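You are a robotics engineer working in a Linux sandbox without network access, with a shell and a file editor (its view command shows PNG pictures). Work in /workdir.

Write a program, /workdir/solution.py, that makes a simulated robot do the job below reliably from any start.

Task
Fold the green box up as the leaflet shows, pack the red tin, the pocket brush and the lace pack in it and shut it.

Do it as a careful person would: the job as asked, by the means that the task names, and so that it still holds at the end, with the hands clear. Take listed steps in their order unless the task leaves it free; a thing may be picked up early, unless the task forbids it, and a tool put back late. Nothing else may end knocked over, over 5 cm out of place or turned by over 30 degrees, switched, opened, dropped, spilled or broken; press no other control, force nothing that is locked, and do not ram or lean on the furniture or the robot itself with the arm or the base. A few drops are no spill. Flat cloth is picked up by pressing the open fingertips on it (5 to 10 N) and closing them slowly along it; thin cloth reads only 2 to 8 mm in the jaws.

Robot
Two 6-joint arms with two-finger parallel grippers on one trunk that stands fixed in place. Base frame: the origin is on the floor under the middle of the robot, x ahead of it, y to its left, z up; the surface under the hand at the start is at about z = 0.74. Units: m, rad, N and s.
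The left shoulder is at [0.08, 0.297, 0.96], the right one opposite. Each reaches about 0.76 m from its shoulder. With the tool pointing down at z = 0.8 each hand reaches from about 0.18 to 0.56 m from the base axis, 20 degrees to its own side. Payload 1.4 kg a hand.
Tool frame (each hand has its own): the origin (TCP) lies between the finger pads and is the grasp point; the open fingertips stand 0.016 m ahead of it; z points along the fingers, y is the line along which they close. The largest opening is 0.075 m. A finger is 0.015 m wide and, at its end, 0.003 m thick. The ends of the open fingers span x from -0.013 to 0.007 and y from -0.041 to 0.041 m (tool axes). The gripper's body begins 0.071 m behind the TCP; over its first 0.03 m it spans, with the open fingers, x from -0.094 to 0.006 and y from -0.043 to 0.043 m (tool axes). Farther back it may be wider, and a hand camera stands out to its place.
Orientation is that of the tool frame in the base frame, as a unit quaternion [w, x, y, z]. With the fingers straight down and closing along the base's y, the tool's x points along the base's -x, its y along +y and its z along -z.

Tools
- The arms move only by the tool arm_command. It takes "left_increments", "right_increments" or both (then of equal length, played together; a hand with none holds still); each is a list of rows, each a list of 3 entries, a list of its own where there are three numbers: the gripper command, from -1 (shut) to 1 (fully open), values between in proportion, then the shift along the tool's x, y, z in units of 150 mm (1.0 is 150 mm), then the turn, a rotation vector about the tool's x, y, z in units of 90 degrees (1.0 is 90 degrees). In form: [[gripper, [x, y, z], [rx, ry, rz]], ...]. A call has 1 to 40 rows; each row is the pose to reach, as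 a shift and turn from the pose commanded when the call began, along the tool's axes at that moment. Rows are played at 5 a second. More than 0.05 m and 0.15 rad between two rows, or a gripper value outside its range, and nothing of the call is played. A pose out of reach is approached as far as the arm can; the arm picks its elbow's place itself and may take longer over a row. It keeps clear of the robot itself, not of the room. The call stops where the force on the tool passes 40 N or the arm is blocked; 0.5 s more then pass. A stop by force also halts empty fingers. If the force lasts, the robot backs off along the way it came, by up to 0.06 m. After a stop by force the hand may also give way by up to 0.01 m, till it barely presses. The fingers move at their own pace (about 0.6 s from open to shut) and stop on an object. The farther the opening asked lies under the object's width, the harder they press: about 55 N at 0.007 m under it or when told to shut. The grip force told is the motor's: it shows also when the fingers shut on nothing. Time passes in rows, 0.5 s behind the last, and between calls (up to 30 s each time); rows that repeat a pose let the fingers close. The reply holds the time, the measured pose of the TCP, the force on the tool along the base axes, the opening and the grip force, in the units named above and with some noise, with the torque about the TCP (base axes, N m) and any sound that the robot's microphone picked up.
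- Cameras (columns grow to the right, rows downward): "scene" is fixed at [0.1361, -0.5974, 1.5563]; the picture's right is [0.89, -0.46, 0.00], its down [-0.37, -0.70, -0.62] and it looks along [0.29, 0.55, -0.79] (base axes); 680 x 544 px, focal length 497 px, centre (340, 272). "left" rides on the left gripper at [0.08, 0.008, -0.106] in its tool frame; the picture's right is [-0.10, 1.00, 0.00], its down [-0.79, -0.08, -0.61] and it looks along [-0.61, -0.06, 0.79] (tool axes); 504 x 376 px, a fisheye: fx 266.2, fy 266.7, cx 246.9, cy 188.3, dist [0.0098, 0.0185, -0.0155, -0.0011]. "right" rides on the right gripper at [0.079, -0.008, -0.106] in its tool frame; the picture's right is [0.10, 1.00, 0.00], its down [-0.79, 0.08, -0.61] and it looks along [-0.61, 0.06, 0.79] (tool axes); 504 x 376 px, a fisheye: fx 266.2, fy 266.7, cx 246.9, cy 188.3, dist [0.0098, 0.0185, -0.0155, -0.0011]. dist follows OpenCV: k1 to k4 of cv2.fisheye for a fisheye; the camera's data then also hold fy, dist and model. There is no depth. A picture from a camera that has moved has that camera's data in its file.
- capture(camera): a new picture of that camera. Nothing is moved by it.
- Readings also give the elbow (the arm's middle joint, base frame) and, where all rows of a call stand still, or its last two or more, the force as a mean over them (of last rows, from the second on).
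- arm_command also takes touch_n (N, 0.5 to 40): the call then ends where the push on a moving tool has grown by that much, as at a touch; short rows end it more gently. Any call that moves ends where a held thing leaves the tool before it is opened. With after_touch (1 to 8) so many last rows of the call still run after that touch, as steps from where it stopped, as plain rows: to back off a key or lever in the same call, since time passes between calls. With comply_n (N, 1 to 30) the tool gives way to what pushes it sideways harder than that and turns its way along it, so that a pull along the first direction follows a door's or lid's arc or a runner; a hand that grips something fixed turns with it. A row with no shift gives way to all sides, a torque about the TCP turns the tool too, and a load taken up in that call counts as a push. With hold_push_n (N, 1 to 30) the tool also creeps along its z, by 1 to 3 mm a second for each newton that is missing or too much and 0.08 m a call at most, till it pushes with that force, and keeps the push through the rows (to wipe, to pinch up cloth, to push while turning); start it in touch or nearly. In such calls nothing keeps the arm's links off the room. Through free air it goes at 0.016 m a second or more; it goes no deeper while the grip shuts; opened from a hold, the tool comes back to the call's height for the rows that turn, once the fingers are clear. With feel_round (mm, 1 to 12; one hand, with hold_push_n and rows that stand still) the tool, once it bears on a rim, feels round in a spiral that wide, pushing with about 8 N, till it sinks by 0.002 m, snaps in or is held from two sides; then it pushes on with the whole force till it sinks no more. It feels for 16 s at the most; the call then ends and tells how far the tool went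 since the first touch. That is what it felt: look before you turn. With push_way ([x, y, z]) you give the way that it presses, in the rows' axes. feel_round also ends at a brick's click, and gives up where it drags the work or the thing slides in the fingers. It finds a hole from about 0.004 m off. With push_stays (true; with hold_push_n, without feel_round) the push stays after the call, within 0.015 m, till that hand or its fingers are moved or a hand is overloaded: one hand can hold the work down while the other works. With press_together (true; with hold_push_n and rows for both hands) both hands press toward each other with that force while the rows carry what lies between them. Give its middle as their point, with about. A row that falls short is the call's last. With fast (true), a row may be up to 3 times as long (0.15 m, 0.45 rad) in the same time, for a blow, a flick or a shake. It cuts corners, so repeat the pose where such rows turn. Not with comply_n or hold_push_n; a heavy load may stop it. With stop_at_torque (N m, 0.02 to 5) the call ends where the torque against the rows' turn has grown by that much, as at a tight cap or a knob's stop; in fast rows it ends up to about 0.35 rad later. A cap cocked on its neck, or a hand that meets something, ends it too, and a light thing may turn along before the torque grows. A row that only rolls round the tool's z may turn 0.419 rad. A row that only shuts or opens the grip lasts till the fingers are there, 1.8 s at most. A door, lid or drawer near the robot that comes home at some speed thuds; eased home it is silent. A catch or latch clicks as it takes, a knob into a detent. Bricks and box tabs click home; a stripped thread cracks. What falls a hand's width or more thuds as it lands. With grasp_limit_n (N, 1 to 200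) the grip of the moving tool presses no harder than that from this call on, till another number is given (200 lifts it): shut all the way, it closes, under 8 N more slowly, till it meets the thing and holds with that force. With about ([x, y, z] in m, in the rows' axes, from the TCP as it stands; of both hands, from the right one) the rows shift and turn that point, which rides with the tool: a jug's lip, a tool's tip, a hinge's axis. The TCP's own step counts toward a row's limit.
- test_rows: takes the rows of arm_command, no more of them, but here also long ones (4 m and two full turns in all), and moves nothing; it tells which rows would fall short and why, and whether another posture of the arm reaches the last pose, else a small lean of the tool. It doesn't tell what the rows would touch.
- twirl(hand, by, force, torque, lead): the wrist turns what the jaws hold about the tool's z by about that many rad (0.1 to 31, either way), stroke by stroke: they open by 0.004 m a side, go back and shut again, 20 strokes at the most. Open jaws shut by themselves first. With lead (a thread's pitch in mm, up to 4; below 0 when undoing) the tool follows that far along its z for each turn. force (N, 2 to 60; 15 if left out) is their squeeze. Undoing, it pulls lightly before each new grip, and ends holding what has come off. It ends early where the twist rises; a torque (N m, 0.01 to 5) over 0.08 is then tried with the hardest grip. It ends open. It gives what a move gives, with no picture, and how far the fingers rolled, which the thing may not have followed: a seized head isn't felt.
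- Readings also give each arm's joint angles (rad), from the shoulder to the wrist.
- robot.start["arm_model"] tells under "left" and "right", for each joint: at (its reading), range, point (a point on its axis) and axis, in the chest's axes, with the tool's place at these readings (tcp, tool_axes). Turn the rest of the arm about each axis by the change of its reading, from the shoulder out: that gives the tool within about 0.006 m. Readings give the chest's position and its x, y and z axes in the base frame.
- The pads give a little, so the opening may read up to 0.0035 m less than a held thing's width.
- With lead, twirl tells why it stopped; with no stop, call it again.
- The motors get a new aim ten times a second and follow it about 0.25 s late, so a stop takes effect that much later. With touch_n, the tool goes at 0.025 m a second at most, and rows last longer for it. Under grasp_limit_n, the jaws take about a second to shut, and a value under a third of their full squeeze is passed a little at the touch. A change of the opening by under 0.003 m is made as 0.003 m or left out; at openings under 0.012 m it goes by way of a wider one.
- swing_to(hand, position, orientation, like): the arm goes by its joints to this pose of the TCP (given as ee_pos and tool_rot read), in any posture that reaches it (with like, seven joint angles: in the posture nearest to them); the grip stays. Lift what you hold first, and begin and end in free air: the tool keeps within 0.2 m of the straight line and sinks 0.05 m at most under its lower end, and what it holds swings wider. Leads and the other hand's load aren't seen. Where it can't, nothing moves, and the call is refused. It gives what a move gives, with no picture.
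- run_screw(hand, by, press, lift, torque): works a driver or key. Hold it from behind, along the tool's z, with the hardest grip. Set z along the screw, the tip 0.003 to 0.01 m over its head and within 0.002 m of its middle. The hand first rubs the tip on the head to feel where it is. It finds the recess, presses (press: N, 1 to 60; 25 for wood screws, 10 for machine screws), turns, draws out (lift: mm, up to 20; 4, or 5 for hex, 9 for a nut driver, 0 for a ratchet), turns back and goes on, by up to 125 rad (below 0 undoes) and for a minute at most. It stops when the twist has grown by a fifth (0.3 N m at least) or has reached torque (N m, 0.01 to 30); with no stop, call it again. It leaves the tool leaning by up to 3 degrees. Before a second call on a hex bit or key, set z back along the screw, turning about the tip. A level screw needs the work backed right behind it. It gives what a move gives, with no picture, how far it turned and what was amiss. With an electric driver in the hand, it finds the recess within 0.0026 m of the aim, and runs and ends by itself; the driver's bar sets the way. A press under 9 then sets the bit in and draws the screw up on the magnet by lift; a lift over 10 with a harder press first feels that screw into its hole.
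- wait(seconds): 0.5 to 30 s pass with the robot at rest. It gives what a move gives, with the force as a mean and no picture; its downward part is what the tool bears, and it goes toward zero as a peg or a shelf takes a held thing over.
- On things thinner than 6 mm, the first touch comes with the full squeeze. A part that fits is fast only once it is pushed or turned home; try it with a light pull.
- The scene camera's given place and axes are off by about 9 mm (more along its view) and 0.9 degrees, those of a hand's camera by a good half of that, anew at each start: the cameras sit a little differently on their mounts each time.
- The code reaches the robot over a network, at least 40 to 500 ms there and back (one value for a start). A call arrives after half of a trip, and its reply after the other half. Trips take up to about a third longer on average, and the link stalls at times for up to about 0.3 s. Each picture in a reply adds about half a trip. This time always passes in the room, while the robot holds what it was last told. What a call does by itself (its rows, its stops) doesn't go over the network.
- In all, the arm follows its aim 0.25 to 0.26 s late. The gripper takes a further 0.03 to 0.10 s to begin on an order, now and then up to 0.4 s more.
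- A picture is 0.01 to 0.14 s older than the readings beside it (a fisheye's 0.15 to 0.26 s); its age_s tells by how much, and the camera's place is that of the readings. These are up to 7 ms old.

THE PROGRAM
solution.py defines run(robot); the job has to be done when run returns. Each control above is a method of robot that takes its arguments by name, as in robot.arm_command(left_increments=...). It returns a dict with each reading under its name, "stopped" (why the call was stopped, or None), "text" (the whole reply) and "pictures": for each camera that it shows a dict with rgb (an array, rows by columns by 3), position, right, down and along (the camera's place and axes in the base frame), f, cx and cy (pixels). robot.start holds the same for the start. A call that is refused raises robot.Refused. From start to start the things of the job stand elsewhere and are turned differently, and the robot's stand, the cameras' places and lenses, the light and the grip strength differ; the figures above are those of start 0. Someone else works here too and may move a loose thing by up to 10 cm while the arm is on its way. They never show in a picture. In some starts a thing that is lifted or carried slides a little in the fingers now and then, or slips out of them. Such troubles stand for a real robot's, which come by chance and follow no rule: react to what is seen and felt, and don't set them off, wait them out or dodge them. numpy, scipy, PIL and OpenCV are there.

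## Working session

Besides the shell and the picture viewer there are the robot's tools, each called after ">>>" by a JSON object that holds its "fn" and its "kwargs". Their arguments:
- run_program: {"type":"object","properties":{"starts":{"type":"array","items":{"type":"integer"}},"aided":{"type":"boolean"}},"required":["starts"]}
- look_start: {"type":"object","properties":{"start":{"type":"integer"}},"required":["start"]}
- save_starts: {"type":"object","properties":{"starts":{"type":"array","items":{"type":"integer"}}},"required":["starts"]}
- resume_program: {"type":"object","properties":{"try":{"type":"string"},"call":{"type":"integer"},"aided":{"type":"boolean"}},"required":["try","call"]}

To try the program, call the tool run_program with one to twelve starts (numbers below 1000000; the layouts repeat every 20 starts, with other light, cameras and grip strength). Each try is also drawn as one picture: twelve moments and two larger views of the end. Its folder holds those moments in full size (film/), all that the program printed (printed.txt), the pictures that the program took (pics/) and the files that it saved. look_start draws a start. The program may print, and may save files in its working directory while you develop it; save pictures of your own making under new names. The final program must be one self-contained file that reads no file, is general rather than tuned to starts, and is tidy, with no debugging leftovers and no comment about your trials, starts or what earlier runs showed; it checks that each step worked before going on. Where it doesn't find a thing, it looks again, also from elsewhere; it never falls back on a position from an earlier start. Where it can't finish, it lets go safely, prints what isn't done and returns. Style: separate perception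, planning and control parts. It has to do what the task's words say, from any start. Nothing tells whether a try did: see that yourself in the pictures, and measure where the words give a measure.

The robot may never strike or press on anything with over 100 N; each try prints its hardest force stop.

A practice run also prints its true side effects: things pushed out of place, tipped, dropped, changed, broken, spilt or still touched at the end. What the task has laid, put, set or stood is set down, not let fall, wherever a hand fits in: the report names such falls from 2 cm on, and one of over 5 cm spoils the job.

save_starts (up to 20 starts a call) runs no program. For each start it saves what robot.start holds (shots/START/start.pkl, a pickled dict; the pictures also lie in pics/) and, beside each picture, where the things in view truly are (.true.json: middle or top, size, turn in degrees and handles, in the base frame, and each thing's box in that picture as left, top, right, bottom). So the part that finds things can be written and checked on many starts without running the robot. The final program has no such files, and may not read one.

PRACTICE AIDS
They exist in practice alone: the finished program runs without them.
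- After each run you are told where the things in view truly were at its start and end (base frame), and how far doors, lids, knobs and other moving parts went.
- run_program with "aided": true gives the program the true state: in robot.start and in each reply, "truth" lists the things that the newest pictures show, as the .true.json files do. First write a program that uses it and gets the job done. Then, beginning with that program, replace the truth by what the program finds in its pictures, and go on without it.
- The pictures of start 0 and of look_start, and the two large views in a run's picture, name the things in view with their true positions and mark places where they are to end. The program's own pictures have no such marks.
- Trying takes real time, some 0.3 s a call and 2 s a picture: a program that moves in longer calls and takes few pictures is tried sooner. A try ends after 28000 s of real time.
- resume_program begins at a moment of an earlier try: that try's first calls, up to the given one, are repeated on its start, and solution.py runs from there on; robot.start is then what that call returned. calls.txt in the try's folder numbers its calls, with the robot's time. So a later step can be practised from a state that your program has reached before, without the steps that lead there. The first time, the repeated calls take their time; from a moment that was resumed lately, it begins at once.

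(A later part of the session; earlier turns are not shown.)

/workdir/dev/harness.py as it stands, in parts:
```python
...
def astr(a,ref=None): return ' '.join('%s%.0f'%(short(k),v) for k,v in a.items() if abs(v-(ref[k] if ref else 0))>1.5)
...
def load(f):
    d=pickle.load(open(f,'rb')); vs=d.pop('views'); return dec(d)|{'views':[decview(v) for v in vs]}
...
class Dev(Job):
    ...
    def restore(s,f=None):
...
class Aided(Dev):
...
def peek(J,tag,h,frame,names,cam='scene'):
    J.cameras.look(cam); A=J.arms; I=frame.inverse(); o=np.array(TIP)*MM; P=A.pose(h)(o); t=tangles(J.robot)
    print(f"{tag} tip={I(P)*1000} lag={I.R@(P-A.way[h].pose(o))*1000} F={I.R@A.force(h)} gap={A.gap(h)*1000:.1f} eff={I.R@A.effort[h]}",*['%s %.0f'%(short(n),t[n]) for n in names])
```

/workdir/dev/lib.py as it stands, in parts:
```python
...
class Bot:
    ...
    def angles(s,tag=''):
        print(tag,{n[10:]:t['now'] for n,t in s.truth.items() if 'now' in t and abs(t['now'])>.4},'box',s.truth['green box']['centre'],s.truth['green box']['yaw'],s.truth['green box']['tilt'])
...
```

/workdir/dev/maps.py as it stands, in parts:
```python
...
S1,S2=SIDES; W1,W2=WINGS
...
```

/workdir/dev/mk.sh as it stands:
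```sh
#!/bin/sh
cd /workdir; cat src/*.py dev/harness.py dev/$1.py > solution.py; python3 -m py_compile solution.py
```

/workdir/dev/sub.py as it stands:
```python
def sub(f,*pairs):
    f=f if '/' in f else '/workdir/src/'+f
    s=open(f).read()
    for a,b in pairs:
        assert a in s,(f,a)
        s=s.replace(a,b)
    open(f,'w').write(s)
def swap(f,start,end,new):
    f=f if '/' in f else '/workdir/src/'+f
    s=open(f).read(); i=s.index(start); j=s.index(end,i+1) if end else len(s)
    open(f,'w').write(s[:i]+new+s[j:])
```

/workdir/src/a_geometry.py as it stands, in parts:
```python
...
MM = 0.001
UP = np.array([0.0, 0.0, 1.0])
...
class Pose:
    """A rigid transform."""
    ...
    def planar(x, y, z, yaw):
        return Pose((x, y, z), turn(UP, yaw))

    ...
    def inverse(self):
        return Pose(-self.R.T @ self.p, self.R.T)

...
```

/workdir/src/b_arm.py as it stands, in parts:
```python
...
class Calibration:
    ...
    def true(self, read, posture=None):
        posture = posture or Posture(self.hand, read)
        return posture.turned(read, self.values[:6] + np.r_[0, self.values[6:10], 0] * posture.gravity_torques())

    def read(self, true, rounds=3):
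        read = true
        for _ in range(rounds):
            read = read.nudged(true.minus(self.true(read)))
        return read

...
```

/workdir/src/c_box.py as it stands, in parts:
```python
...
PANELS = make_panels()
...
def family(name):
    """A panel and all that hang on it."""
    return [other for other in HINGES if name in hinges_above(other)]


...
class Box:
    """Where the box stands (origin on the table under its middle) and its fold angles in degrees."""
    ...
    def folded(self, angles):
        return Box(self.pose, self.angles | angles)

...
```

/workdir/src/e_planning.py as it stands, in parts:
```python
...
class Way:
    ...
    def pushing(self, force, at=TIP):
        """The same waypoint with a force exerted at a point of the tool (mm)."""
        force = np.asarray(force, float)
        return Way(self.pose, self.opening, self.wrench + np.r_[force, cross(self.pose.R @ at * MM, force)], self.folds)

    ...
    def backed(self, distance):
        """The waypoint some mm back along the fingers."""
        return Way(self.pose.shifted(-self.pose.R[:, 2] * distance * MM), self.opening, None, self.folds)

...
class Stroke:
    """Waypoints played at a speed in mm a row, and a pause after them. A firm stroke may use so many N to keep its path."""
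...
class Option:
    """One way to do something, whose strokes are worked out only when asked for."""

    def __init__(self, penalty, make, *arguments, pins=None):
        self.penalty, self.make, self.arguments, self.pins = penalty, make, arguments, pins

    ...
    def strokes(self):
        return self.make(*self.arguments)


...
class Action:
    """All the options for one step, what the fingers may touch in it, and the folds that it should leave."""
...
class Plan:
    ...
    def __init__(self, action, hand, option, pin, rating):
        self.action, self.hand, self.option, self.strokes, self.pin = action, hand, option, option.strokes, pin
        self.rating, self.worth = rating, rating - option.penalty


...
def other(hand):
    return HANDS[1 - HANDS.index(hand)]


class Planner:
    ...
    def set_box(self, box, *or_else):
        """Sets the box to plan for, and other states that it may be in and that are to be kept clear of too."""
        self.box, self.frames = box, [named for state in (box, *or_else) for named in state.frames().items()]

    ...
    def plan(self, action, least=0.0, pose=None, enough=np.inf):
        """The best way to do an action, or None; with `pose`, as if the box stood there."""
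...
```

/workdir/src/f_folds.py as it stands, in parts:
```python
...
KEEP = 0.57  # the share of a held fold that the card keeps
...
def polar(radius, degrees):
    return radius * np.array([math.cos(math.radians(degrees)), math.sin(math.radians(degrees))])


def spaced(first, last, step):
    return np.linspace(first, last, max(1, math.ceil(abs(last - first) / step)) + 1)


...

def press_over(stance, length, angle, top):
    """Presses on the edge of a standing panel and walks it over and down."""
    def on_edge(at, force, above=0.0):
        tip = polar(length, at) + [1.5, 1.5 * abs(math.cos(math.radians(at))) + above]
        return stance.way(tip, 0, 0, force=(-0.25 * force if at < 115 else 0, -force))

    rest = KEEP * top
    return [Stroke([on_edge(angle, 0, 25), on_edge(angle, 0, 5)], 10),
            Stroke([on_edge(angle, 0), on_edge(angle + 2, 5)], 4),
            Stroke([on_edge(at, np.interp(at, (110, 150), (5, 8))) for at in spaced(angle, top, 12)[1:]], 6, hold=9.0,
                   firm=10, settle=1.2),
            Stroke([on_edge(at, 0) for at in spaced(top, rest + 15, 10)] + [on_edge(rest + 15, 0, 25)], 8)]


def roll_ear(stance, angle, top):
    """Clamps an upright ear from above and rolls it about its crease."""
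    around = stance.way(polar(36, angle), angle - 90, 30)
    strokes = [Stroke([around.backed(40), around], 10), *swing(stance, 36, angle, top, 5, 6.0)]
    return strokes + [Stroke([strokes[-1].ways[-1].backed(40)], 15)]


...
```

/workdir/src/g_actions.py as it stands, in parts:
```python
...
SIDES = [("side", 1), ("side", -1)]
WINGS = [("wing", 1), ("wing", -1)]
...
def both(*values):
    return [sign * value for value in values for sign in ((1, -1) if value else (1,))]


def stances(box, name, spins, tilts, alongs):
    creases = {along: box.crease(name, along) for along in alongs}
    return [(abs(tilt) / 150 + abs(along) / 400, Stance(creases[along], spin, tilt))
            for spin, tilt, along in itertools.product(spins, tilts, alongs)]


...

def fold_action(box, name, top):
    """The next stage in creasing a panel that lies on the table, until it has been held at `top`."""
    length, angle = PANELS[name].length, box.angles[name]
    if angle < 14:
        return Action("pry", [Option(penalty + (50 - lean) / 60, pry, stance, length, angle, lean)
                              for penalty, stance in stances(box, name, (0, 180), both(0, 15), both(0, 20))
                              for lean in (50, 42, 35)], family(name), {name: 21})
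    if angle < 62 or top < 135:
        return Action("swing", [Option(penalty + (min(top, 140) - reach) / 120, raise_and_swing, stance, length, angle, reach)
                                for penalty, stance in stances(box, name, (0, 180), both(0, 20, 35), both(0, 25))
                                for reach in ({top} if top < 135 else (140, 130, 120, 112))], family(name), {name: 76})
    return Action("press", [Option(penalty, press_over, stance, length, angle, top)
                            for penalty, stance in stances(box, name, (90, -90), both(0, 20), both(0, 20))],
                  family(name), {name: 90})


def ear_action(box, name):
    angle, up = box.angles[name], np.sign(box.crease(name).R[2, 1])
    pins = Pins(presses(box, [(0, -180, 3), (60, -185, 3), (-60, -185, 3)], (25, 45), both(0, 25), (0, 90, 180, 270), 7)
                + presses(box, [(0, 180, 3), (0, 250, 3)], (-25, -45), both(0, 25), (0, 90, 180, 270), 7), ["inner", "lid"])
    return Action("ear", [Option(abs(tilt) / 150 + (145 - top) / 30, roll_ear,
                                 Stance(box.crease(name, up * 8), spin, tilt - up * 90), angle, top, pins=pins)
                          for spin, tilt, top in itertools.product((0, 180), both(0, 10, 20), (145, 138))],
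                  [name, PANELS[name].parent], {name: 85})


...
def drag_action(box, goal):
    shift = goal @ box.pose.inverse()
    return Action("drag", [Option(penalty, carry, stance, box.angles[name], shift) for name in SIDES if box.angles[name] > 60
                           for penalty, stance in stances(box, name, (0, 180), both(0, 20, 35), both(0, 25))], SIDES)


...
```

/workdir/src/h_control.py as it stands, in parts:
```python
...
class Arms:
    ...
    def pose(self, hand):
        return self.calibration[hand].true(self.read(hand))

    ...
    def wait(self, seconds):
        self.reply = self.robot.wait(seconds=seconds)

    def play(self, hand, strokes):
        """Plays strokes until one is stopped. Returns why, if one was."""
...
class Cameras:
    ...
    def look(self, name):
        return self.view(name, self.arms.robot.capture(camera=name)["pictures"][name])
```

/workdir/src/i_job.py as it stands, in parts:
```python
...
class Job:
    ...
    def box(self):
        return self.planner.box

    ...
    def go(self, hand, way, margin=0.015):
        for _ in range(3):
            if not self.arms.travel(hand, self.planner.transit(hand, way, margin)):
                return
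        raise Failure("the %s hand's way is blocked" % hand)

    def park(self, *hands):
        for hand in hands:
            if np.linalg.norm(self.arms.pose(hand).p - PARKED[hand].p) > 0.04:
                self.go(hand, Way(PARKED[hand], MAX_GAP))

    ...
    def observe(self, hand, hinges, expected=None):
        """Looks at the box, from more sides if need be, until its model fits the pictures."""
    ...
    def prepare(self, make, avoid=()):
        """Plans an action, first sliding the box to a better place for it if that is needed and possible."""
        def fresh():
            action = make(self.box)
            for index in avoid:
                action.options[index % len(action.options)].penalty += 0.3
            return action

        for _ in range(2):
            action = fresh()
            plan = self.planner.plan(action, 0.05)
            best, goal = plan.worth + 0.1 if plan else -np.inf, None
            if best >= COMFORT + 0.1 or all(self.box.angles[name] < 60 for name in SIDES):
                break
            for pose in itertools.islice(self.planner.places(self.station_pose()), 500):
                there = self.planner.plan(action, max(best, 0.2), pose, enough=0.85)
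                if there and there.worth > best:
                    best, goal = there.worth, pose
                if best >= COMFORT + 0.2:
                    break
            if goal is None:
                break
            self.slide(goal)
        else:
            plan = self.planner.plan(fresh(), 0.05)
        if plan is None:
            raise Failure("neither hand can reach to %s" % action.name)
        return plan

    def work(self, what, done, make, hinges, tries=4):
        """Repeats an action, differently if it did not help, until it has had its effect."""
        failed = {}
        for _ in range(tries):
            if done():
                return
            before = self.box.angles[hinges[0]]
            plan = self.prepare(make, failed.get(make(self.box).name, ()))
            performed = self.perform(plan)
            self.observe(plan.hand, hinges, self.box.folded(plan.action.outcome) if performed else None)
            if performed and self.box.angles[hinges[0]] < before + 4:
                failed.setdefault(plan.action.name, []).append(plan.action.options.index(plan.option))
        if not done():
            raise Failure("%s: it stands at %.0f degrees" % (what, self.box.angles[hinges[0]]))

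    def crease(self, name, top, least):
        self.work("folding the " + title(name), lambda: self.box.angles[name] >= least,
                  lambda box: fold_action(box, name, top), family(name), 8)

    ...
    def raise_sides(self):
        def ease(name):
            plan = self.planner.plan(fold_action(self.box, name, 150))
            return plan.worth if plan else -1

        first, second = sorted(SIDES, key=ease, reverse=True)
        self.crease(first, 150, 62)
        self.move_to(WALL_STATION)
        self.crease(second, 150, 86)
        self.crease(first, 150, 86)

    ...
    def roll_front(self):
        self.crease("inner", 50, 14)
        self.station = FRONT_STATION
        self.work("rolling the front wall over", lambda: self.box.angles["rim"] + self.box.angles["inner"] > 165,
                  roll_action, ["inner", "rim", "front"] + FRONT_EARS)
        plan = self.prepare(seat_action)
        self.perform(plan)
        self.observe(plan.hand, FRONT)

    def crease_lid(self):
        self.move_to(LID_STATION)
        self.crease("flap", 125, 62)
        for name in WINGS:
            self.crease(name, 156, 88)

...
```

```bash
cd /workdir; cat dev/maps.py; cat v/showmaps.py; python3 - <<'E'
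import json,glob,math
for k in range(20):
    T={}
    for f in glob.glob('/workdir/shots/%d/pics/*.true.json'%k):
        d=json.load(open(f)); T|={t['name']:t for t in d.get('things',d.get('truth'))}
    o=[]
    for n,t in T.items():
        if n.startswith('green box '): continue
        c=t.get('centre') or t.get('top'); o.append('%s(%.0f,%.0f,%.0f)'%(n[:5],c[0]*1000,c[1]*1000,t.get('yaw',0)))
    print(k,*sorted(o))
E
```

```text
import glob,pickle,time,sys
for f in sorted(glob.glob('/workdir/src/[a-h]*.py')): exec(compile(open(f).read(),f,'exec'))
class R: start=pickle.load(open('/workdir/shots/9/start.pkl','rb'))
A=Arms(R()); P=Planner(A)
S1,S2=SIDES; W1,W2=WINGS
up={S1:88,S2:88}; ears=up|{n:84 for n in FRONT_EARS+BACK_EARS}; fr=ears|dict(front=90,rim=90,inner=90); lid=fr|{'flap':70,W1:92,W2:92}
OPS={'s+pry':({},lambda b:fold_action(b,S1,150)),'s+sw':({S1:22},lambda b:fold_action(b,S1,150)),'s+pr':({S1:75},lambda b:fold_action(b,S1,150)),
's-pry':({},lambda b:fold_action(b,S2,150)),'s-sw':({S2:22},lambda b:fold_action(b,S2,150)),'s-pr':({S2:75},lambda b:fold_action(b,S2,150)),
'fe+':(up,lambda b:ear_action(b,FRONT_EARS[0])),'fe-':(up,lambda b:ear_action(b,FRONT_EARS[1])),'be+':(up,lambda b:ear_action(b,BACK_EARS[0])),'be-':(up,lambda b:ear_action(b,BACK_EARS[1])),
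'inpry':(ears,lambda b:fold_action(b,'inner',50)),'roll':(ears|dict(inner=18),roll_action),'seat':(fr,seat_action),
'flpry':(fr,lambda b:fold_action(b,'flap',125)),'flsw':(fr|dict(flap=22),lambda b:fold_action(b,'flap',125)),
'w+pry':(fr|dict(flap=70),lambda b:fold_action(b,W1,156)),'w+sw':(fr|{'flap':70,W1:22},lambda b:fold_action(b,W1,156)),'w+pr':(fr|{'flap':70,W1:75},lambda b:fold_action(b,W1,156)),
'w-pry':(fr|dict(flap=70),lambda b:fold_action(b,W2,156)),'w-sw':(fr|{'flap':70,W2:22},lambda b:fold_action(b,W2,156)),'w-pr':(fr|{'flap':70,W2:75},lambda b:fold_action(b,W2,156)),
'lift':(lid,lift_action),'raise':(lid|dict(back=18),raise_action),'shut':(lid|dict(back=40),shut_action)}
XS=(.31,.34,.37,.40,.43,.46); YS=(-.06,-.11,-.16,-.21,-.26); WS=(150,165,180,195,210)
if __name__=='__main__':
  out={}
  for n in sys.argv[2:] or OPS:
    ang,mk=OPS[n]; P.set_box(Box(Pose.planar(.38,-.15,.74,180),ang)); act=mk(P.box); t=time.time(); M=np.zeros((len(WS),len(XS),len(YS)))
    for i,j,k in np.ndindex(M.shape):
        p=P.plan(act,.25,Pose.planar(XS[j],YS[k],.74,WS[i]),enough=.85); M[i,j,k]=max(p.rating-p.option.penalty/2,.1) if p else 0
    out[n]=M; print(n,'%.0fs'%(time.time()-t),flush=True); pickle.dump(M,open('/workdir/v/map_%s.pkl'%n,'wb'))
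import pickle,numpy as np,sys
XS=(.31,.34,.37,.40,.43,.46); YS=(-.06,-.11,-.16,-.21,-.26); WS=(150,165,180,195,210)
names='s+pry s+sw s+pr s-pry s-sw s-pr fe+ fe- be+ be- inpry roll seat flpry flsw w+pry w+sw w+pr w-pry w-sw w-pr lift raise shut'.split()
M={n:pickle.load(open('v/map_%s.pkl'%n,'rb')) for n in names}
print('rows: yaw; groups: x=',XS,' digits: y=',YS)
for n in names:
    print('%-6s'%n, ' | '.join(' '.join(''.join('.' if v==0 else str(min(9,int(v*10))) for v in M[n][i,j]) for j in range(6)) for i in range(5)))
0 goods(483,258,31) green(463,-123,157) lace (437,335,31) pocke(478,267,31) red t(521,194,31)
1 green(428,-223,145) lace (658,132,-119) pocke(588,170,-119) red t(513,211,-119)
2 goods(489,214,114) green(414,-163,143) lace (407,178,114) pocke(480,210,114) red t(558,245,114)
3 green(519,-40,143) lace (424,311,96) pocke(504,319,96) red t(589,328,96)
4 goods(475,200,-69) green(463,-84,152) lace (559,232,-69) pocke(484,203,-69) red t(405,172,-69)
5 green(453,-288,-167) lace (490,243,38) pocke(540,180,38) red t(592,113,38)
6 goods(313,266,-96) green(394,-192,-4) lace (403,256,-96) pocke(323,265,-96) red t(239,274,-96)
7 green(417,-69,163) lace (623,193,-138) pocke(570,253,-138) red t(513,316,-138)
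8 goods(614,231,-106) green(483,-56,-165) lace (701,206,-106) pocke(624,228,-106) red t(542,251,-106)
9 green(338,-175,155) lace (471,119,175) pocke(478,199,175) red t(486,283,175)
10 green(285,-210,-163) lace (287,103,135) pocke(344,159,135) red t(405,219,135)
11 goods(520,82,79) green(441,-197,-179) lace (432,100,79) pocke(510,84,79) red t(593,67,79)
12 green(470,-167,164) lace (568,129,-118) pocke(497,167,-118) red t(423,208,-118)
13 green(419,-118,-177) lace (619,152,-89) pocke(539,151,-89) red t(454,150,-89)
14 goods(328,183,-117) green(362,-159,175) lace (408,142,-117) pocke(337,178,-117) red t(261,217,-117)
15 goods(425,237,106) green(421,-168,149) lace (338,213,106) pocke(415,235,106) red t(497,258,106)
16 goods(440,214,-99) green(397,-63,-143) lace (529,200,-99) pocke(450,213,-99) red t(366,227,-99)
17 green(404,-183,153) lace (510,137,103) pocke(588,155,103) red t(671,175,103)
18 goods(382,119,98) green(302,-256,143) lace (293,106,98) pocke(372,117,98) red t(457,129,98)
19 goods(311,134,92) green(313,-161,-167) lace (221,131,92) pocke(301,133,92) red t(386,136,92)
```

```bash
cd /workdir; cat > dev/m2.py <<'E'
exec(open('/workdir/dev/maps.py').read().split("XS=")[0])
XS=(.34,.37,.40,.43,.46,.49); YS=(.04,-.01,-.06,-.11,-.16,-.21,-.26); WS=(135,150,165,180,195,210,225)
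def sw(b,n,top): return Action('swing',[Option(p,raise_and_swing,st,PANELS[n].length,b.angles[n],top) for p,st in stances(b,n,(0,180),both(0,20,35),both(0,25))],family(n))
for top in map(int,sys.argv[1:]):
  for n,ang in((S1,{S1:22,S2:88}),(S2,{S2:22,S1:88}),(S2,{S2:22}),(W1,fr|{'flap':70,W1:22,W2:92}),(W2,fr|{'flap':70,W2:22})):
    P.set_box(Box(Pose.planar(.38,-.15,.74,180),ang)); act=sw(P.box,n,top+(4 if n in WINGS else 0)); o=[]
    for w in WS:
        o.append(' '.join(''.join('.' if p is None else str(min(9,int(p.rating*10))) if p.hand=='right' else 'abcdefghij'[min(9,int(p.rating*10))] for y in YS for p in [P.plan(act,.25,Pose.planar(x,y,.74,w),enough=.85)]) for x in XS))
    print(top,n,len(ang)); [print('  ',w,l,flush=True) for w,l in zip(WS,o)]
E
(time python3 dev/m2.py 151 > v/m151.txt) 2>&1 | grep real & python3 dev/m2.py 140 > v/m140.txt; wait; paste v/m151.txt v/m140.txt | expand -t 60
```

```text
real	0m58.503s
151 ('side', 1) 2                                           140 ('side', 1) 2
   135 3233344 2444444 .444443 444444. 44444.. .444...         135 3999999 9999998 9999989 9999999 9999998 9989999
   150 4444432 44444.. 4444... .4..... ....... .......         150 4899998 9999999 9999999 9999999 9999997 999997.
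   165 ....... ....... ....... ....... ....... .......         165 3333555 9999998 9999995 9999843 4984.2. .......
   180 ....... ....... ....... ....... ....... .......         180 ....... 9998753 d4334.. ....... ....... .......
   195 ....... ....... ....... ....... ....... .......         195 ddd4545 jjjjjh2 jjjji.. jjih... jh..... .......
   210 eeee... eeeee.. eee.... cc..... ....... .......         210 jgee.46 jjjjii8 jjjjjj6 jjjjjh3 ijjjj.. jjji...
   225 dd..... ecc.... ee..... ee..... eee.... ed.....         225 jjd.358 jjjj499 jjjji98 jjjjj69 jjjji.9 jjjjc.6
151 ('side', -1) 2                                          140 ('side', -1) 2
   135 443333. 4.3333. .3333.. .2333.. ...3... .......         135 9999999 9999999 9999999 9999999 9999999 9999998
   150 3333... 233.... .32.... ....... ....... .......         150 9999999 9989999 9999999 9999999 6698998 5543436
   165 ....... ....... ......3 ......4 ....... .......         165 j999999 8998998 5999898 4389998 3334625 ...464.
   180 ....... ....... ....344 .....44 ....... .......         180 jj99999 j999999 h469999 g564674 ....... .......
   195 ....... ..24..3 ...4444 ....244 ....... .......         195 jj89989 jjj8999 jjef689 gdec..5 dd..... .......
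   210 ddd.... dd33442 d..344. ....24. ....... .......         210 jjj9999 jjjj999 jjjjj99 jjhjj59 jghi..3 efg...3
   225 deee2.. dde44.. dcde3.. d..d... ....... .......         225 jjj9999 jjjj999 jjjj999 jjjjj99 jjjjj69 jjjjg65
151 ('side', -1) 1                                          140 ('side', -1) 1
   135 9999999 9999999 9999999 9999999 9999999 9989999         135 9999999 9999999 9999999 9999999 9999999 9999998
   150 9999999 9999999 9999999 9999999 9899999 9999889         150 9999999 9989999 9999999 9999999 9998998 9999999
   165 6999997 i999999 9999999 9999999 5999888 ..3564.         165 j999999 8998998 9999898 9999998 3999996 ...494.
   180 e557777 j989977 jj89997 i477988 ....... .......         180 jj99999 j999999 j999999 i598994 ....... .......
   195 jjhe.77 jjjjj77 jjj7997 jjje379 jj....2 .......         195 jj89989 jj98999 jjjj889 jjjc..8 jh..... .......
   210 jjjjj79 jjjjj89 jjjj999 jijjj89 jjjj.59 jij...4         210 jj89999 jjjj999 jjjj899 jjjjj99 jjjj.39 jji...4
   225 jj98999 jjj9999 jjj7999 jjjjj99 jjjjj99 jjjih89         225 jjj9999 jjjj999 jjjj999 jjjj999 jjjjj89 jjjjg99
151 ('wing', 1) 12                                          140 ('wing', 1) 12
   135 ....... ....... ....... ....... 5553... 422....         135 ....... ....... ....... ....... 4445653 9999744
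   150 ....... ....... ....... ....... ....... .......         150 ....... ....... ....... 577643. 99984.. 99983..
   165 ....... ....... ....... ....... ....... .......         165 ....... ....... 975322. 973.... 63..... .......
   180 ....... ....... ....... ....... ....... .......         180 3333333 ....234 ....... ....... ....... .......
   195 ....... ....... ....... ....... ....... .......         195 ....377 ......6 ....... ....... ....... .......
   210 ....... ....... ....... ....... ....... .......         210 ....577 .....57 ....... ....... ....... .......
   225 ....... ....... ....... ....... ....... .......         225 ....777 .....77 ....... ....... ....... .......
151 ('wing', -1) 11                                         140 ('wing', -1) 11
   135 ....... ....... ....... ...68.. 333888. 3368888         135 ....... ....... ....... 8888889 9999998 9999999
   150 ....... ....... 46..... 8884... 88885.. 8888857         150 ....... .46776. 9888999 9999888 9999999 9999999
   165 ....... ....... 83..... 888...3 8885545 5378762         165 9997... 9989982 9999999 9999999 9999999 999894.
   180 ....... 3.....5 863.455 5855557 3344433 .......         180 9999489 9999989 9999999 9999998 3...443 .......
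   195 5.4.555 5555555 .355536 ...2565 ....... .......         195 9999999 6999999 ..78899 ....555 ....... .......
   210 .555555 ..55666 ...3666 ....... ....... .......         210 .999899 ..89999 ...4777 ....... ....... .......
   225 ..66667 ...6666 .....45 ....... ....... .......         225 ..79999 ...6799 .....45 ....... ....... .......
```

```bash
cd /workdir; cp -r src v/src_ctx5; python3 - <<'E'
exec(open('dev/sub.py').read())
swap('f_folds.py','def press_over(','def roll_ear(','''def fold_over(stance, length, angle, top, steepest):
    """One fingertip stands on the parent panel while the other closes on a standing panel and folds it far over."""
    foot = min(48, 66 - length * math.cos(math.radians(angle)))

    def way(at, slack=0.0, press=22.0, height=0.0):
        lean, strain = np.interp(at, (angle, max(100, angle + 20)), (4, steepest)), max(at - angle, 0) / (top - angle)
        stand = np.array([-foot, 1.5 + 3 * math.sin(math.radians(lean)) + height])
        across, outside = polar(1, lean), polar(1, at - 90)
        by_edge, by_tip = (polar(length, at) + 1.5 * outside - stand) @ across, (1.5 - stand @ outside) / (across @ outside)
        gap = min((by_edge if at < lean + 90 else by_tip) + slack, 75)
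        held = stance.way(stand, lean, gap, -1, gap - 2 * strain, (0, -press))
        held.wrench[3:] += stance.crease.R @ [0, -0.3 * strain, 0]
        return held

    around, free = way(angle, 12, 0), way(angle, 75, 0)
    return [Stroke([around.backed(length + 12), around.backed(8)], 10), Stroke([around, way(angle, 12)], 5),
            Stroke([way(at) for at in spaced(angle, top, 10)], 5, hold=8.0),
            Stroke([way(at, 2, 15) for at in spaced(top, 100, 15)[1:]] + [free, free.backed(length + 12)], 10)]


''')
sub('g_actions.py',('''    return Action("press", [Option(penalty, press_over, stance, length, angle, top)
                            for penalty, stance in stances(box, name, (90, -90), both(0, 20), both(0, 20))],
                  family(name), {name: 90})''','''    return Action("fold", [Option(penalty + (35 - lean) / 50, fold_over, stance, length, angle, top, lean)
                           for penalty, stance in stances(box, name, (0, 180), both(0, 15), both(0, 20))
                           for lean in (35, 30)], family(name), {name: 90})'''))
E
cat > dev/x2.py <<'E'
def run(robot):
    J=Aided(robot); J.restore(); A=J.arms
    name=('wing',1) if J.box.angles['front']>60 else ('side',1)
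    for name,top in ((name,156 if name[0]=='wing' else 151),):
        plan=J.planner.plan(fold_action(J.box,name,top),.05); h=plan.hand; print(h,plan.rating,plan.option.penalty,astr(J.box.angles))
        J.park(other(h)); J.go(h,plan.strokes[0].ways[0]); fr=J.box.crease(name); S=plan.strokes
        A.play(h,S[:2]); peek(J,'stand',h,fr,[name])
        W=S[2].ways
        for part in (W[:4],W[4:7],W[7:]):
            A.play(h,[Stroke(part,5)]); peek(J,'want gap %.1f'%(part[-1].opening*1000),h,fr,[name]); J.cameras.look(h)
        A.wait(8); peek(J,'held',h,fr,[name]); A.play(h,S[3:]); J.observe(h,family(name),J.box.folded({name:90})); print(open('log.txt').read()[-300:])
E
sh dev/mk.sh x2
```

```text
(no output)
```

>>> {"fn": "resume_program", "kwargs": {"try": "049_start11", "call": 259, "aided": true}}

```text
start 11: the program ran to its end; ended at 528 s after 24 calls; force stops 0; side effects: none; picture: runs/050_start11/film.png
truly, at the start (base frame, m): green box middle [0.441, -0.197, 0.741], turned -179.0 degrees; red tin middle [0.593, 0.067, 0.757], turned 79.0 degrees; green box inside top [0.441, -0.199, 0.743], turned -179.0 degrees; pocket brush middle [0.51, 0.084, 0.758], turned 79.0 degrees; lace pack middle [0.432, 0.1, 0.756], turned 79.0 degrees; green box right side middle [0.32, -0.2, 0.741], turned to -0.0 degrees (shut 90.0, open 0.0); green box right front ear middle [0.318, -0.092, 0.741], turned to -0.0 degrees (shut 90.0, open 0.0); green box inner wall middle [0.437, -0.022, 0.741], turned to 0.0 degrees (shut 90.0, open 0.0); goods board middle [0.52, 0.082, 0.744], turned 79.0 degrees; green box wall top middle [0.438, -0.054, 0.741], turned to -0.0 degrees (shut 90.0, open 0.0); green box right back ear middle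 [0.322, -0.307, 0.741], turned to 0.0 degrees (shut 90.0, open 0.0); green box front wall middle [0.439, -0.086, 0.741], turned to -0.0 degrees (shut 90.0, open 0.0); green box back wall middle [0.443, -0.308, 0.741], turned to -0.0 degrees (shut 90.0, open 0.0); green box right lid wing middle [0.336, -0.419, 0.741], turned to 0.0 degrees (shut 90.0, open 0.0); green box left front ear middle [0.559, -0.087, 0.741], turned to -0.0 degrees (shut 90.0, open 0.0); green box left side middle [0.561, -0.195, 0.741], turned to -0.0 degrees (shut 90.0, open 0.0)
truly, at the end (base frame, m): green box middle [0.39, -0.236, 0.741], turned -172.0 degrees; red tin middle [0.593, 0.067, 0.757], turned 79.0 degrees; green box inside top [0.39, -0.238, 0.743], turned -172.0 degrees; pocket brush middle [0.51, 0.084, 0.758], turned 79.0 degrees; lace pack middle [0.432, 0.1, 0.756], turned 79.0 degrees; green box right side middle [0.292, -0.25, 0.77], turned to 76.2 degrees (shut 90.0, open 0.0); green box right front ear middle [0.278, -0.143, 0.77], turned to -0.3 degrees (shut 90.0, open 0.0); green box right back ear middle [0.307, -0.356, 0.77], turned to -0.3 degrees (shut 90.0, open 0.0); green box front wall middle [0.375, -0.127, 0.742], turned to 0.0 degrees (shut 90.0, open 0.0); green box left side middle [0.478, -0.224, 0.771], turned to 95.0 degrees (shut 90.0, open 0.0); green box back wall middle [0.405, -0.346, 0.741], turned to 0.0 degrees (shut 90.0, open 0.0); green box wall top middle [0.37, -0.095, 0.742], turned to -0.0 degrees (shut 90.0, open 0.0); green box left front ear middle [0.483, -0.122, 0.772], turned to -40.2 degrees (shut 90.0, open 0.0); green box left back ear middle [0.511, -0.321, 0.772], turned to -40.4 degrees (shut 90.0, open 0.0); green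 box inner wall middle [0.366, -0.063, 0.742], turned to 0.0 degrees (shut 90.0, open 0.0); green box right lid wing middle [0.311, -0.469, 0.742], turned to 0.1 degrees (shut 90.0, open 0.0)
truly, parts that move: green box right side turns from 90 (shut) to 0 (open) degrees: -0 at the start, -0 to 138.3 on the way, 76.2 at the end; green box right front ear turns from 90 (shut) to 0 (open) degrees: -0 at the start, -7.1 to -0 on the way, -0.3 at the end; green box inner wall turns from 90 (shut) to 0 (open) degrees: 0 at the start, 0 to 0 on the way, 0 at the end; green box wall top turns from 90 (shut) to 0 (open) degrees: -0 at the start, -0 to -0 on the way, -0 at the end; green box right back ear turns from 90 (shut) to 0 (open) degrees: 0 at the start, -7 to 0 on the way, -0.3 at the end; green box front wall turns from 90 (shut) to 0 (open) degrees: -0 at the start, -0 to 0.2 on the way, 0 at the end; green box back wall turns from 90 (shut) to 0 (open) degrees: -0 at the start, -0.4 to 0.1 on the way, 0 at the end; green box right lid wing turns from 90 (shut) to 0 (open) degrees: 0 at the start, 0 to 0.1 on the way, 0.1 at the end
right 1.0 0.0 s+70 s-95 fe--40 be--40
stand tip=[-6.9 -2.1  5.4] lag=[ 1.6 -2.1  1.1] F=[ 1.  1. 23.] gap=74.6 eff=[0. 0. 0.] s+ 70
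want gap 62.5 tip=[-20.8  -0.9  19.4] lag=[-1.7 -0.9 -0.3] F=[ 3.3  1.1 22. ] gap=61.9 eff=[0. 0. 0.] s+ 98
want gap 37.0 tip=[-32.   -0.7  13.5] lag=[-1.8 -0.7 -0.7] F=[ 4.7  0.4 24.4] gap=36.4 eff=[0. 0. 0.] s+ 126
want gap 21.3 tip=[-24.7  -1.9   9.2] lag=[11.6 -1.9 -0.7] F=[ 4.4 -0.2 21.1] gap=19.2 eff=[0. 0. 0.] s+ 138
held tip=[-24.1  -1.1   9.4] lag=[12.3 -1.1 -0.5] F=[ 1.8  0.1 20.2] gap=21.6 eff=[0. 0. 0.] s+ 133
283 t527 o26 swing r r0.99 p0.17#62: s+76 | at (404,-219,190) d [0.5 0.9] 0.1
```

```bash
cd /workdir; python3 - <<'E'
exec(open('dev/sub.py').read())
swap('f_folds.py','def fold_over(','def roll_ear(','''def fold_over(stance, length, angle, top, steepest):
    """One fingertip stands on the parent panel while the other closes on a standing panel and presses it far over."""
    foot = min(57, 66 - length * math.cos(math.radians(angle)))
    stand, flat = np.array([-foot, 2.8]), steepest + 90

    def way(at, slack=0.0, press=1.0):
        late = max(at - flat, 0) / (top - flat)
        if late:
            span = polar(polar(1, flat) @ stand, at) + polar(1.5, at - 90) - stand
            lean, gap = math.degrees(math.atan2(span[1], span[0])), np.linalg.norm(span)
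        else:
            lean = np.interp(at, (angle, 105), (4, steepest))
            gap = min((polar(length, at) - stand) @ polar(1, lean) + 1.5 + slack, 75)
        held = stance.way(stand, lean, gap, -1, gap - late * press, press * np.array([-4 * late, -20 + 10 * late]))
        return held.pushing(-UP * 18 * late * press, (stance.corner, stance.outer * gap / 2, 16))

    around, free = way(angle, 12, 0), way(angle, 75, 0)
    return [Stroke([around.backed(length + 12), around.backed(8)], 10), Stroke([around, way(angle, 12)], 5),
            Stroke([way(at) for at in np.r_[spaced(angle, flat, 10), spaced(flat, top, 9)[1:]]], 5, hold=8.0),
            Stroke([way(at, 2, 0.7) for at in spaced(top, 100, 15)[1:]] + [free, free.backed(length + 12)], 10)]


''')
sub('g_actions.py',("penalty + (35 - lean) / 50","penalty + (38 - lean) / 50"),("for lean in (35, 30)]","for lean in (38, 32)]"))
sub('/workdir/dev/x2.py',("(W[:4],W[4:7],W[7:])","(W[:-3],W[-3:-1],W[-1:])"))
E
sh dev/mk.sh x2
```

```text
(no output)
```

>>> {"fn": "resume_program", "kwargs": {"try": "049_start11", "call": 259, "aided": true}}

```text
start 11: the program ran to its end; ended at 535 s after 25 calls; force stops 0; side effects: none; picture: runs/051_start11/film.png
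truly, at the start (base frame, m): green box middle [0.441, -0.197, 0.741], turned -179.0 degrees; red tin middle [0.593, 0.067, 0.757], turned 79.0 degrees; green box inside top [0.441, -0.199, 0.743], turned -179.0 degrees; pocket brush middle [0.51, 0.084, 0.758], turned 79.0 degrees; lace pack middle [0.432, 0.1, 0.756], turned 79.0 degrees; green box right side middle [0.32, -0.2, 0.741], turned to -0.0 degrees (shut 90.0, open 0.0); green box right front ear middle [0.318, -0.092, 0.741], turned to -0.0 degrees (shut 90.0, open 0.0); green box inner wall middle [0.437, -0.022, 0.741], turned to 0.0 degrees (shut 90.0, open 0.0); goods board middle [0.52, 0.082, 0.744], turned 79.0 degrees; green box wall top middle [0.438, -0.054, 0.741], turned to -0.0 degrees (shut 90.0, open 0.0); green box right back ear middle [0.322, -0.307, 0.741], turned to 0.0 degrees (shut 90.0, open 0.0); green box front wall middle [0.439, -0.086, 0.741], turned to -0.0 degrees (shut 90.0, open 0.0); green box back wall middle [0.443, -0.308, 0.741], turned to -0.0 degrees (shut 90.0, open 0.0); green box right lid wing middle [0.336, -0.419, 0.741], turned to 0.0 degrees (shut 90.0, open 0.0); green box left front ear middle [0.559, -0.087, 0.741], turned to -0.0 degrees (shut 90.0, open 0.0); green box left side middle [0.561, -0.195, 0.741], turned to -0.0 degrees (shut 90.0, open 0.0)
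truly, at the end (base frame, m): green box middle [0.41, -0.235, 0.742], turned -174.0 degrees; red tin middle [0.593, 0.067, 0.757], turned 79.0 degrees; green box inside top [0.41, -0.237, 0.743], turned -174.0 degrees; pocket brush middle [0.51, 0.084, 0.758], turned 79.0 degrees; lace pack middle [0.432, 0.1, 0.756], turned 79.0 degrees; green box right side middle [0.313, -0.246, 0.77], turned to 78.5 degrees (shut 90.0, open 0.0); green box right front ear middle [0.302, -0.139, 0.77], turned to 0.8 degrees (shut 90.0, open 0.0); green box right back ear middle [0.325, -0.353, 0.77], turned to 0.8 degrees (shut 90.0, open 0.0); green box front wall middle [0.398, -0.125, 0.742], turned to 0.0 degrees (shut 90.0, open 0.0); green box back wall middle [0.422, -0.345, 0.742], turned to 0.0 degrees (shut 90.0, open 0.0); green box left side middle [0.498, -0.225, 0.771], turned to 94.8 degrees (shut 90.0, open 0.0); green box wall top middle [0.394, -0.093, 0.742], turned to -0.0 degrees (shut 90.0, open 0.0); green box inner wall middle [0.39, -0.061, 0.742], turned to 0.0 degrees (shut 90.0, open 0.0); green box left front ear middle [0.506, -0.123, 0.772], turned to -40.2 degrees (shut 90.0, open 0.0); green box left back ear middle [0.528, -0.323, 0.772], turned to -40.4 degrees (shut 90.0, open 0.0); green box right lid wing middle [0.325, -0.465, 0.742], turned to 0.1 degrees (shut 90.0, open 0.0)
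truly, parts that move: green box right side turns from 90 (shut) to 0 (open) degrees: -0 at the start, -0 to 135.1 on the way, 78.5 at the end; green box right front ear turns from 90 (shut) to 0 (open) degrees: -0 at the start, -2.6 to 0.8 on the way, 0.8 at the end; green box inner wall turns from 90 (shut) to 0 (open) degrees: 0 at the start, 0 to 0 on the way, 0 at the end; green box wall top turns from 90 (shut) to 0 (open) degrees: -0 at the start, -0 to -0 on the way, -0 at the end; green box right back ear turns from 90 (shut) to 0 (open) degrees: 0 at the start, -2.5 to 0.8 on the way, 0.8 at the end; green box front wall turns from 90 (shut) to 0 (open) degrees: -0 at the start, -0 to 0.1 on the way, 0 at the end; green box back wall turns from 90 (shut) to 0 (open) degrees: -0 at the start, -0.1 to -0 on the way, 0 at the end; green box right lid wing turns from 90 (shut) to 0 (open) degrees: 0 at the start, 0 to 0.1 on the way, 0.1 at the end
right 1.0 0.0 s+70 s-95 fe--40 be--40
stand tip=[-6.7 -1.1  5.8] lag=[ 1.8 -1.1  0.4] F=[ 0.   0.6 21.5] gap=74.6 eff=[0. 0. 0.] s+ 70
want gap 36.0 tip=[-32.1  -0.5  13.7] lag=[-0.3 -0.5 -0.1] F=[ 1.3  0.4 22. ] gap=35.4 eff=[0. 0. 0.] s+ 127
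want gap 27.2 tip=[-31.1  -1.1   9.9] lag=[ 3.6 -1.1 -1.2] F=[ 3.4  0.9 27.7] gap=26.0 eff=[0. 0. 0.] s+ 135
want gap 23.0 tip=[-6.3  4.9 32.3] lag=[0. 0. 0.] F=[3.3 1.1 5.6] gap=22.9 eff=[0. 0. 0.] s+ 115
held tip=[-24.4   0.7  16.7] lag=[-18.1  -4.1 -15.6] F=[ 0.3 -0.1  1.2] gap=22.9 eff=[0. 0. 0.] s+ 119
  ! 270 arm_command stopped in row 4 (right hand): the arm was blocked (hand on something outside); the commanded pose is now the measured one
284 t534 o26 swing r r0.99 p0.17#62: s+78 | at (423,-217,188) d [-18.5   2.2] -1.3
```

>>> {"fn": "resume_program", "kwargs": {"try": "049_start1", "call": 626, "aided": true}}

```text
start 1: the program ran to its end; ended at 1317 s after 24 calls; force stops 0; side effects: none; picture: runs/052_start1/film.png
truly, at the start (base frame, m): green box middle [0.428, -0.223, 0.741], turned 145.0 degrees; red tin middle [0.513, 0.211, 0.757], turned -119.0 degrees; green box inside top [0.427, -0.224, 0.743], turned 145.0 degrees; pocket brush middle [0.588, 0.17, 0.758], turned -119.0 degrees; lace pack middle [0.658, 0.132, 0.756], turned -119.0 degrees; green box right side middle [0.329, -0.154, 0.741], turned to 0.0 degrees (shut 90.0, open 0.0); green box right front ear middle [0.391, -0.066, 0.741], turned to -0.0 degrees (shut 90.0, open 0.0); green box right back ear middle [0.268, -0.242, 0.741], turned to 0.0 degrees (shut 90.0, open 0.0); green box front wall middle [0.492, -0.132, 0.741], turned to -0.0 degrees (shut 90.0, open 0.0); green box back wall middle [0.365, -0.314, 0.741], turned to -0.0 degrees (shut 90.0, open 0.0); green box right lid wing middle [0.212, -0.34, 0.741], turned to 0.0 degrees (shut 90.0, open 0.0); green box wall top middle [0.51, -0.106, 0.741], turned to -0.0 degrees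 (shut 90.0, open 0.0); green box inner wall middle [0.529, -0.08, 0.741], turned to -0.0 degrees (shut 90.0, open 0.0); green box lid middle [0.304, -0.4, 0.741], turned to -0.0 degrees (shut 90.0, open 0.0); green box left side middle [0.527, -0.292, 0.741], turned to -0.0 degrees (shut 90.0, open 0.0); green box left front ear middle [0.589, -0.204, 0.741], turned to -0.0 degrees (shut 90.0, open 0.0)
truly, at the end (base frame, m): green box middle [0.396, -0.09, 0.742], turned 179.0 degrees; red tin middle [0.513, 0.211, 0.757], turned -119.0 degrees; green box inside top [0.396, -0.091, 0.743], turned 179.0 degrees; pocket brush middle [0.588, 0.17, 0.758], turned -119.0 degrees; lace pack middle [0.658, 0.132, 0.756], turned -119.0 degrees; green box right back ear middle [0.332, -0.17, 0.771], turned to 83.6 degrees (shut 90.0, open 0.0); green box right lid wing middle [0.305, -0.308, 0.764], turned to 92.4 degrees (shut 90.0, open 0.0); green box back wall middle [0.393, -0.2, 0.742], turned to -0.1 degrees (shut 90.0, open 0.0); green box left back ear middle [0.456, -0.173, 0.771], turned to 83.3 degrees (shut 90.0, open 0.0); green box right side middle [0.304, -0.088, 0.771], turned to 90.0 degrees (shut 90.0, open 0.0); green box lid middle [0.391, -0.306, 0.741], turned to 0.0 degrees (shut 90.0, open 0.0); green box lid flap middle [0.389, -0.39, 0.765], turned to 72.3 degrees (shut 90.0, open 0.0); green box left side middle [0.487, -0.092, 0.771], turned to 89.9 degrees (shut 90.0, open 0.0); green box wall top middle [0.397, -0.011, 0.799], turned to 92.4 degrees (shut 90.0, open 0.0); green box right front ear middle [0.335, -0.01, 0.77], turned to 89.6 degrees (shut 90.0, open 0.0); green box left lid wing middle [0.5, -0.312, 0.742], turned to 0.3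 degrees (shut 90.0, open 0.0)
truly, parts that move: green box right side turns from 90 (shut) to 0 (open) degrees: 0 at the start, 0 to 151 on the way, 90 at the end; green box right front ear turns from 90 (shut) to 0 (open) degrees: -0 at the start, -38.7 to 144.9 on the way, 89.6 at the end; green box right back ear turns from 90 (shut) to 0 (open) degrees: 0 at the start, -39 to 144.7 on the way, 83.6 at the end; green box front wall turns from 90 (shut) to 0 (open) degrees: -0 at the start, -0.4 to 90.5 on the way, 89.5 at the end; green box back wall turns from 90 (shut) to 0 (open) degrees: -0 at the start, -2.7 to 3.6 on the way, -0.1 at the end; green box right lid wing turns from 90 (shut) to 0 (open) degrees: 0 at the start, 0 to 154.7 on the way, 92.4 at the end; green box wall top turns from 90 (shut) to 0 (open) degrees: -0 at the start, -0.2 to 97.6 on the way, 92.4 at the end; green box inner wall turns from 90 (shut) to 0 (open) degrees: -0 at the start, -0 to 112.4 on the way, 86.9 at the end
right 1.0 0.0 fr90 ri92 in87 fl72 s+90 fe+90 be+84 w+69 s-90 fe-90 be-83
stand tip=[-6.2  0.4  3.3] lag=[ 5.   0.4 -2.1] F=[-0.7 -0.3 18.2] gap=74.7 eff=[0. 0. 0.] w+ 69
want gap 33.9 tip=[-34.   -0.9   9.4] lag=[ 1.1 -0.9 -3.9] F=[-2.3 -0.3 19. ] gap=32.9 eff=[0. 0. 0.] w+ 130
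want gap 25.7 tip=[-37.   -1.5   5.9] lag=[ 0.6 -1.5 -4.4] F=[ 2.4 -0.7 23.2] gap=25.2 eff=[0. 0. 0.] w+ 146
want gap 22.0 tip=[-38.3  -2.4   3.9] lag=[ 0.4 -2.4 -4.7] F=[ 4.7 -1.1 26.4] gap=20.7 eff=[0. 0. 0.] w+ 155
held tip=[-38.3  -2.3   3.9] lag=[ 0.4 -2.3 -4.7] F=[ 3.2 -0.2 26.3] gap=21.1 eff=[0. 0. 0.] w+ 155
650 t1316 o62 swing r r1.00 p0.17#2: w+92 | at (395,-100,177) d [0.7 0.4] 0.0
```

```bash
cd /workdir; python3 - <<'E'
exec(open('dev/sub.py').read())
old=open('v/src_ctx5/f_folds.py').read(); i=old.index('def press_over('); j=old.index('def roll_ear(')
sub('f_folds.py',('def roll_ear(',old[i:j]+'def roll_ear('))
swap('g_actions.py','def fold_action(','def ear_action(','''def pry_action(box, name):
    return Action("pry", [Option(penalty + (50 - lean) / 60, pry, stance, PANELS[name].length, box.angles[name], lean)
                          for penalty, stance in stances(box, name, (0, 180), both(0, 15), both(0, 20))
                          for lean in (50, 42, 35)], family(name), {name: 21})


def swing_action(box, name, tops):
    return Action("swing", [Option(penalty + (tops[0] - top) / 120, raise_and_swing, stance, PANELS[name].length,
                                   box.angles[name], top, outcome={name: KEEP * top + 2})
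                            for penalty, stance in stances(box, name, (0, 180), both(0, 20, 35), both(0, 25))
                            for top in tops], family(name))


def press_action(box, name):
    return Action("press", [Option(penalty, press_over, stance, PANELS[name].length, box.angles[name], 150)
                            for penalty, stance in stances(box, name, (90, -90), both(0, 20), both(0, 20))],
                  family(name), dict.fromkeys(family(name), -18) | {name: 90})


def fold_over_action(box, name):
    return Action("fold", [Option(penalty + (38 - lean) / 50, fold_over, stance, PANELS[name].length, box.angles[name], 158, lean)
                           for penalty, stance in stances(box, name, (0, 180), both(0, 15), both(0, 20))
                           for lean in (38, 32)], family(name), {name: 93})


def crease_action(box, name):
    """The next stage in creasing a panel that lies on the table. The card keeps only part of each fold."""
    angle = box.angles[name]
    if angle < 14:
        return pry_action(box, name)
    if name in SIDES:
        tops = (140,) if handles(box) else (140, 130, 120, 112)
        return swing_action(box, name, tops) if angle < 77 else press_action(box, name)
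    if name in WINGS:
        return swing_action(box, name, (128, 120)) if angle < 60 else fold_over_action(box, name)
    return swing_action(box, name, (125,))


''')
sub('g_actions.py',('def stances(','''def handles(box):
    """The walls by which the box can be slid about."""
    return [name for name in SIDES if box.angles[name] > 55]


def stances('''),("for name in SIDES if box.angles[name] > 60\n","for name in handles(box)\n"))
sub('e_planning.py',("*arguments, pins=None):\n        self.penalty, self.make, self.arguments, self.pins = penalty, make, arguments, pins","*arguments, pins=None, outcome=None):\n        self.penalty, self.make, self.arguments, self.pins, self.outcome = penalty, make, arguments, pins, outcome"),
("self.rating, self.worth = rating, rating - option.penalty","self.rating, self.worth, self.outcome = rating, rating - option.penalty, option.outcome or action.outcome"))
sub('i_job.py',("all(self.box.angles[name] < 60 for name in SIDES)","not handles(self.box)"),("plan.action.outcome","plan.outcome"),
("def crease(self, name, top, least)","def crease(self, name, least)"),("fold_action(box, name, top)","crease_action(box, name)"),("fold_action(self.box, name, 150)","crease_action(self.box, name)"),
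("first, 150, 62","first, 56"),("second, 150, 86","second, 86"),("first, 150, 86","first, 86"),('"inner", 50, 14','"inner", 14'),('"flap", 125, 62','"flap", 62'),("name, 156, 88","name, 88"))
E
cat > dev/x2.py <<'E'
def run(robot):
    J=Aided(robot); J.restore(); A=J.arms; name='inner'
    for idx in (19,19):
        act=pry_action(J.box,name); opt=act.options[idx]; h='right'; S=opt.strokes; fr=J.box.crease(name)
        J.park(other(h)); J.go(h,S[0].ways[0])
        def pk(tag):
            peek(J,tag,h,fr,[name]); P=fr.inverse()@A.pose(h); g=A.gap(h); c=opt.arguments[0].corner*MM
            print('   tips',P([[c,g/2,.016],[c,-g/2,.016]]).ravel()*1000)
        A.play(h,S[:2]); pk('down'); J.cameras.look(h)
        A.play(h,S[2:3]); pk('grip'); J.cameras.look(h)
        W=S[3].ways
        for part in (W[:5],W[5:7],W[7:]):
            A.play(h,[Stroke(part,6)]); pk('rock')
        A.play(h,S[4:]); J.observe(h,family(name)); break
    print(open('log.txt').read()[-200:])
E
sh dev/mk.sh x2
```

```text
(no output)
```

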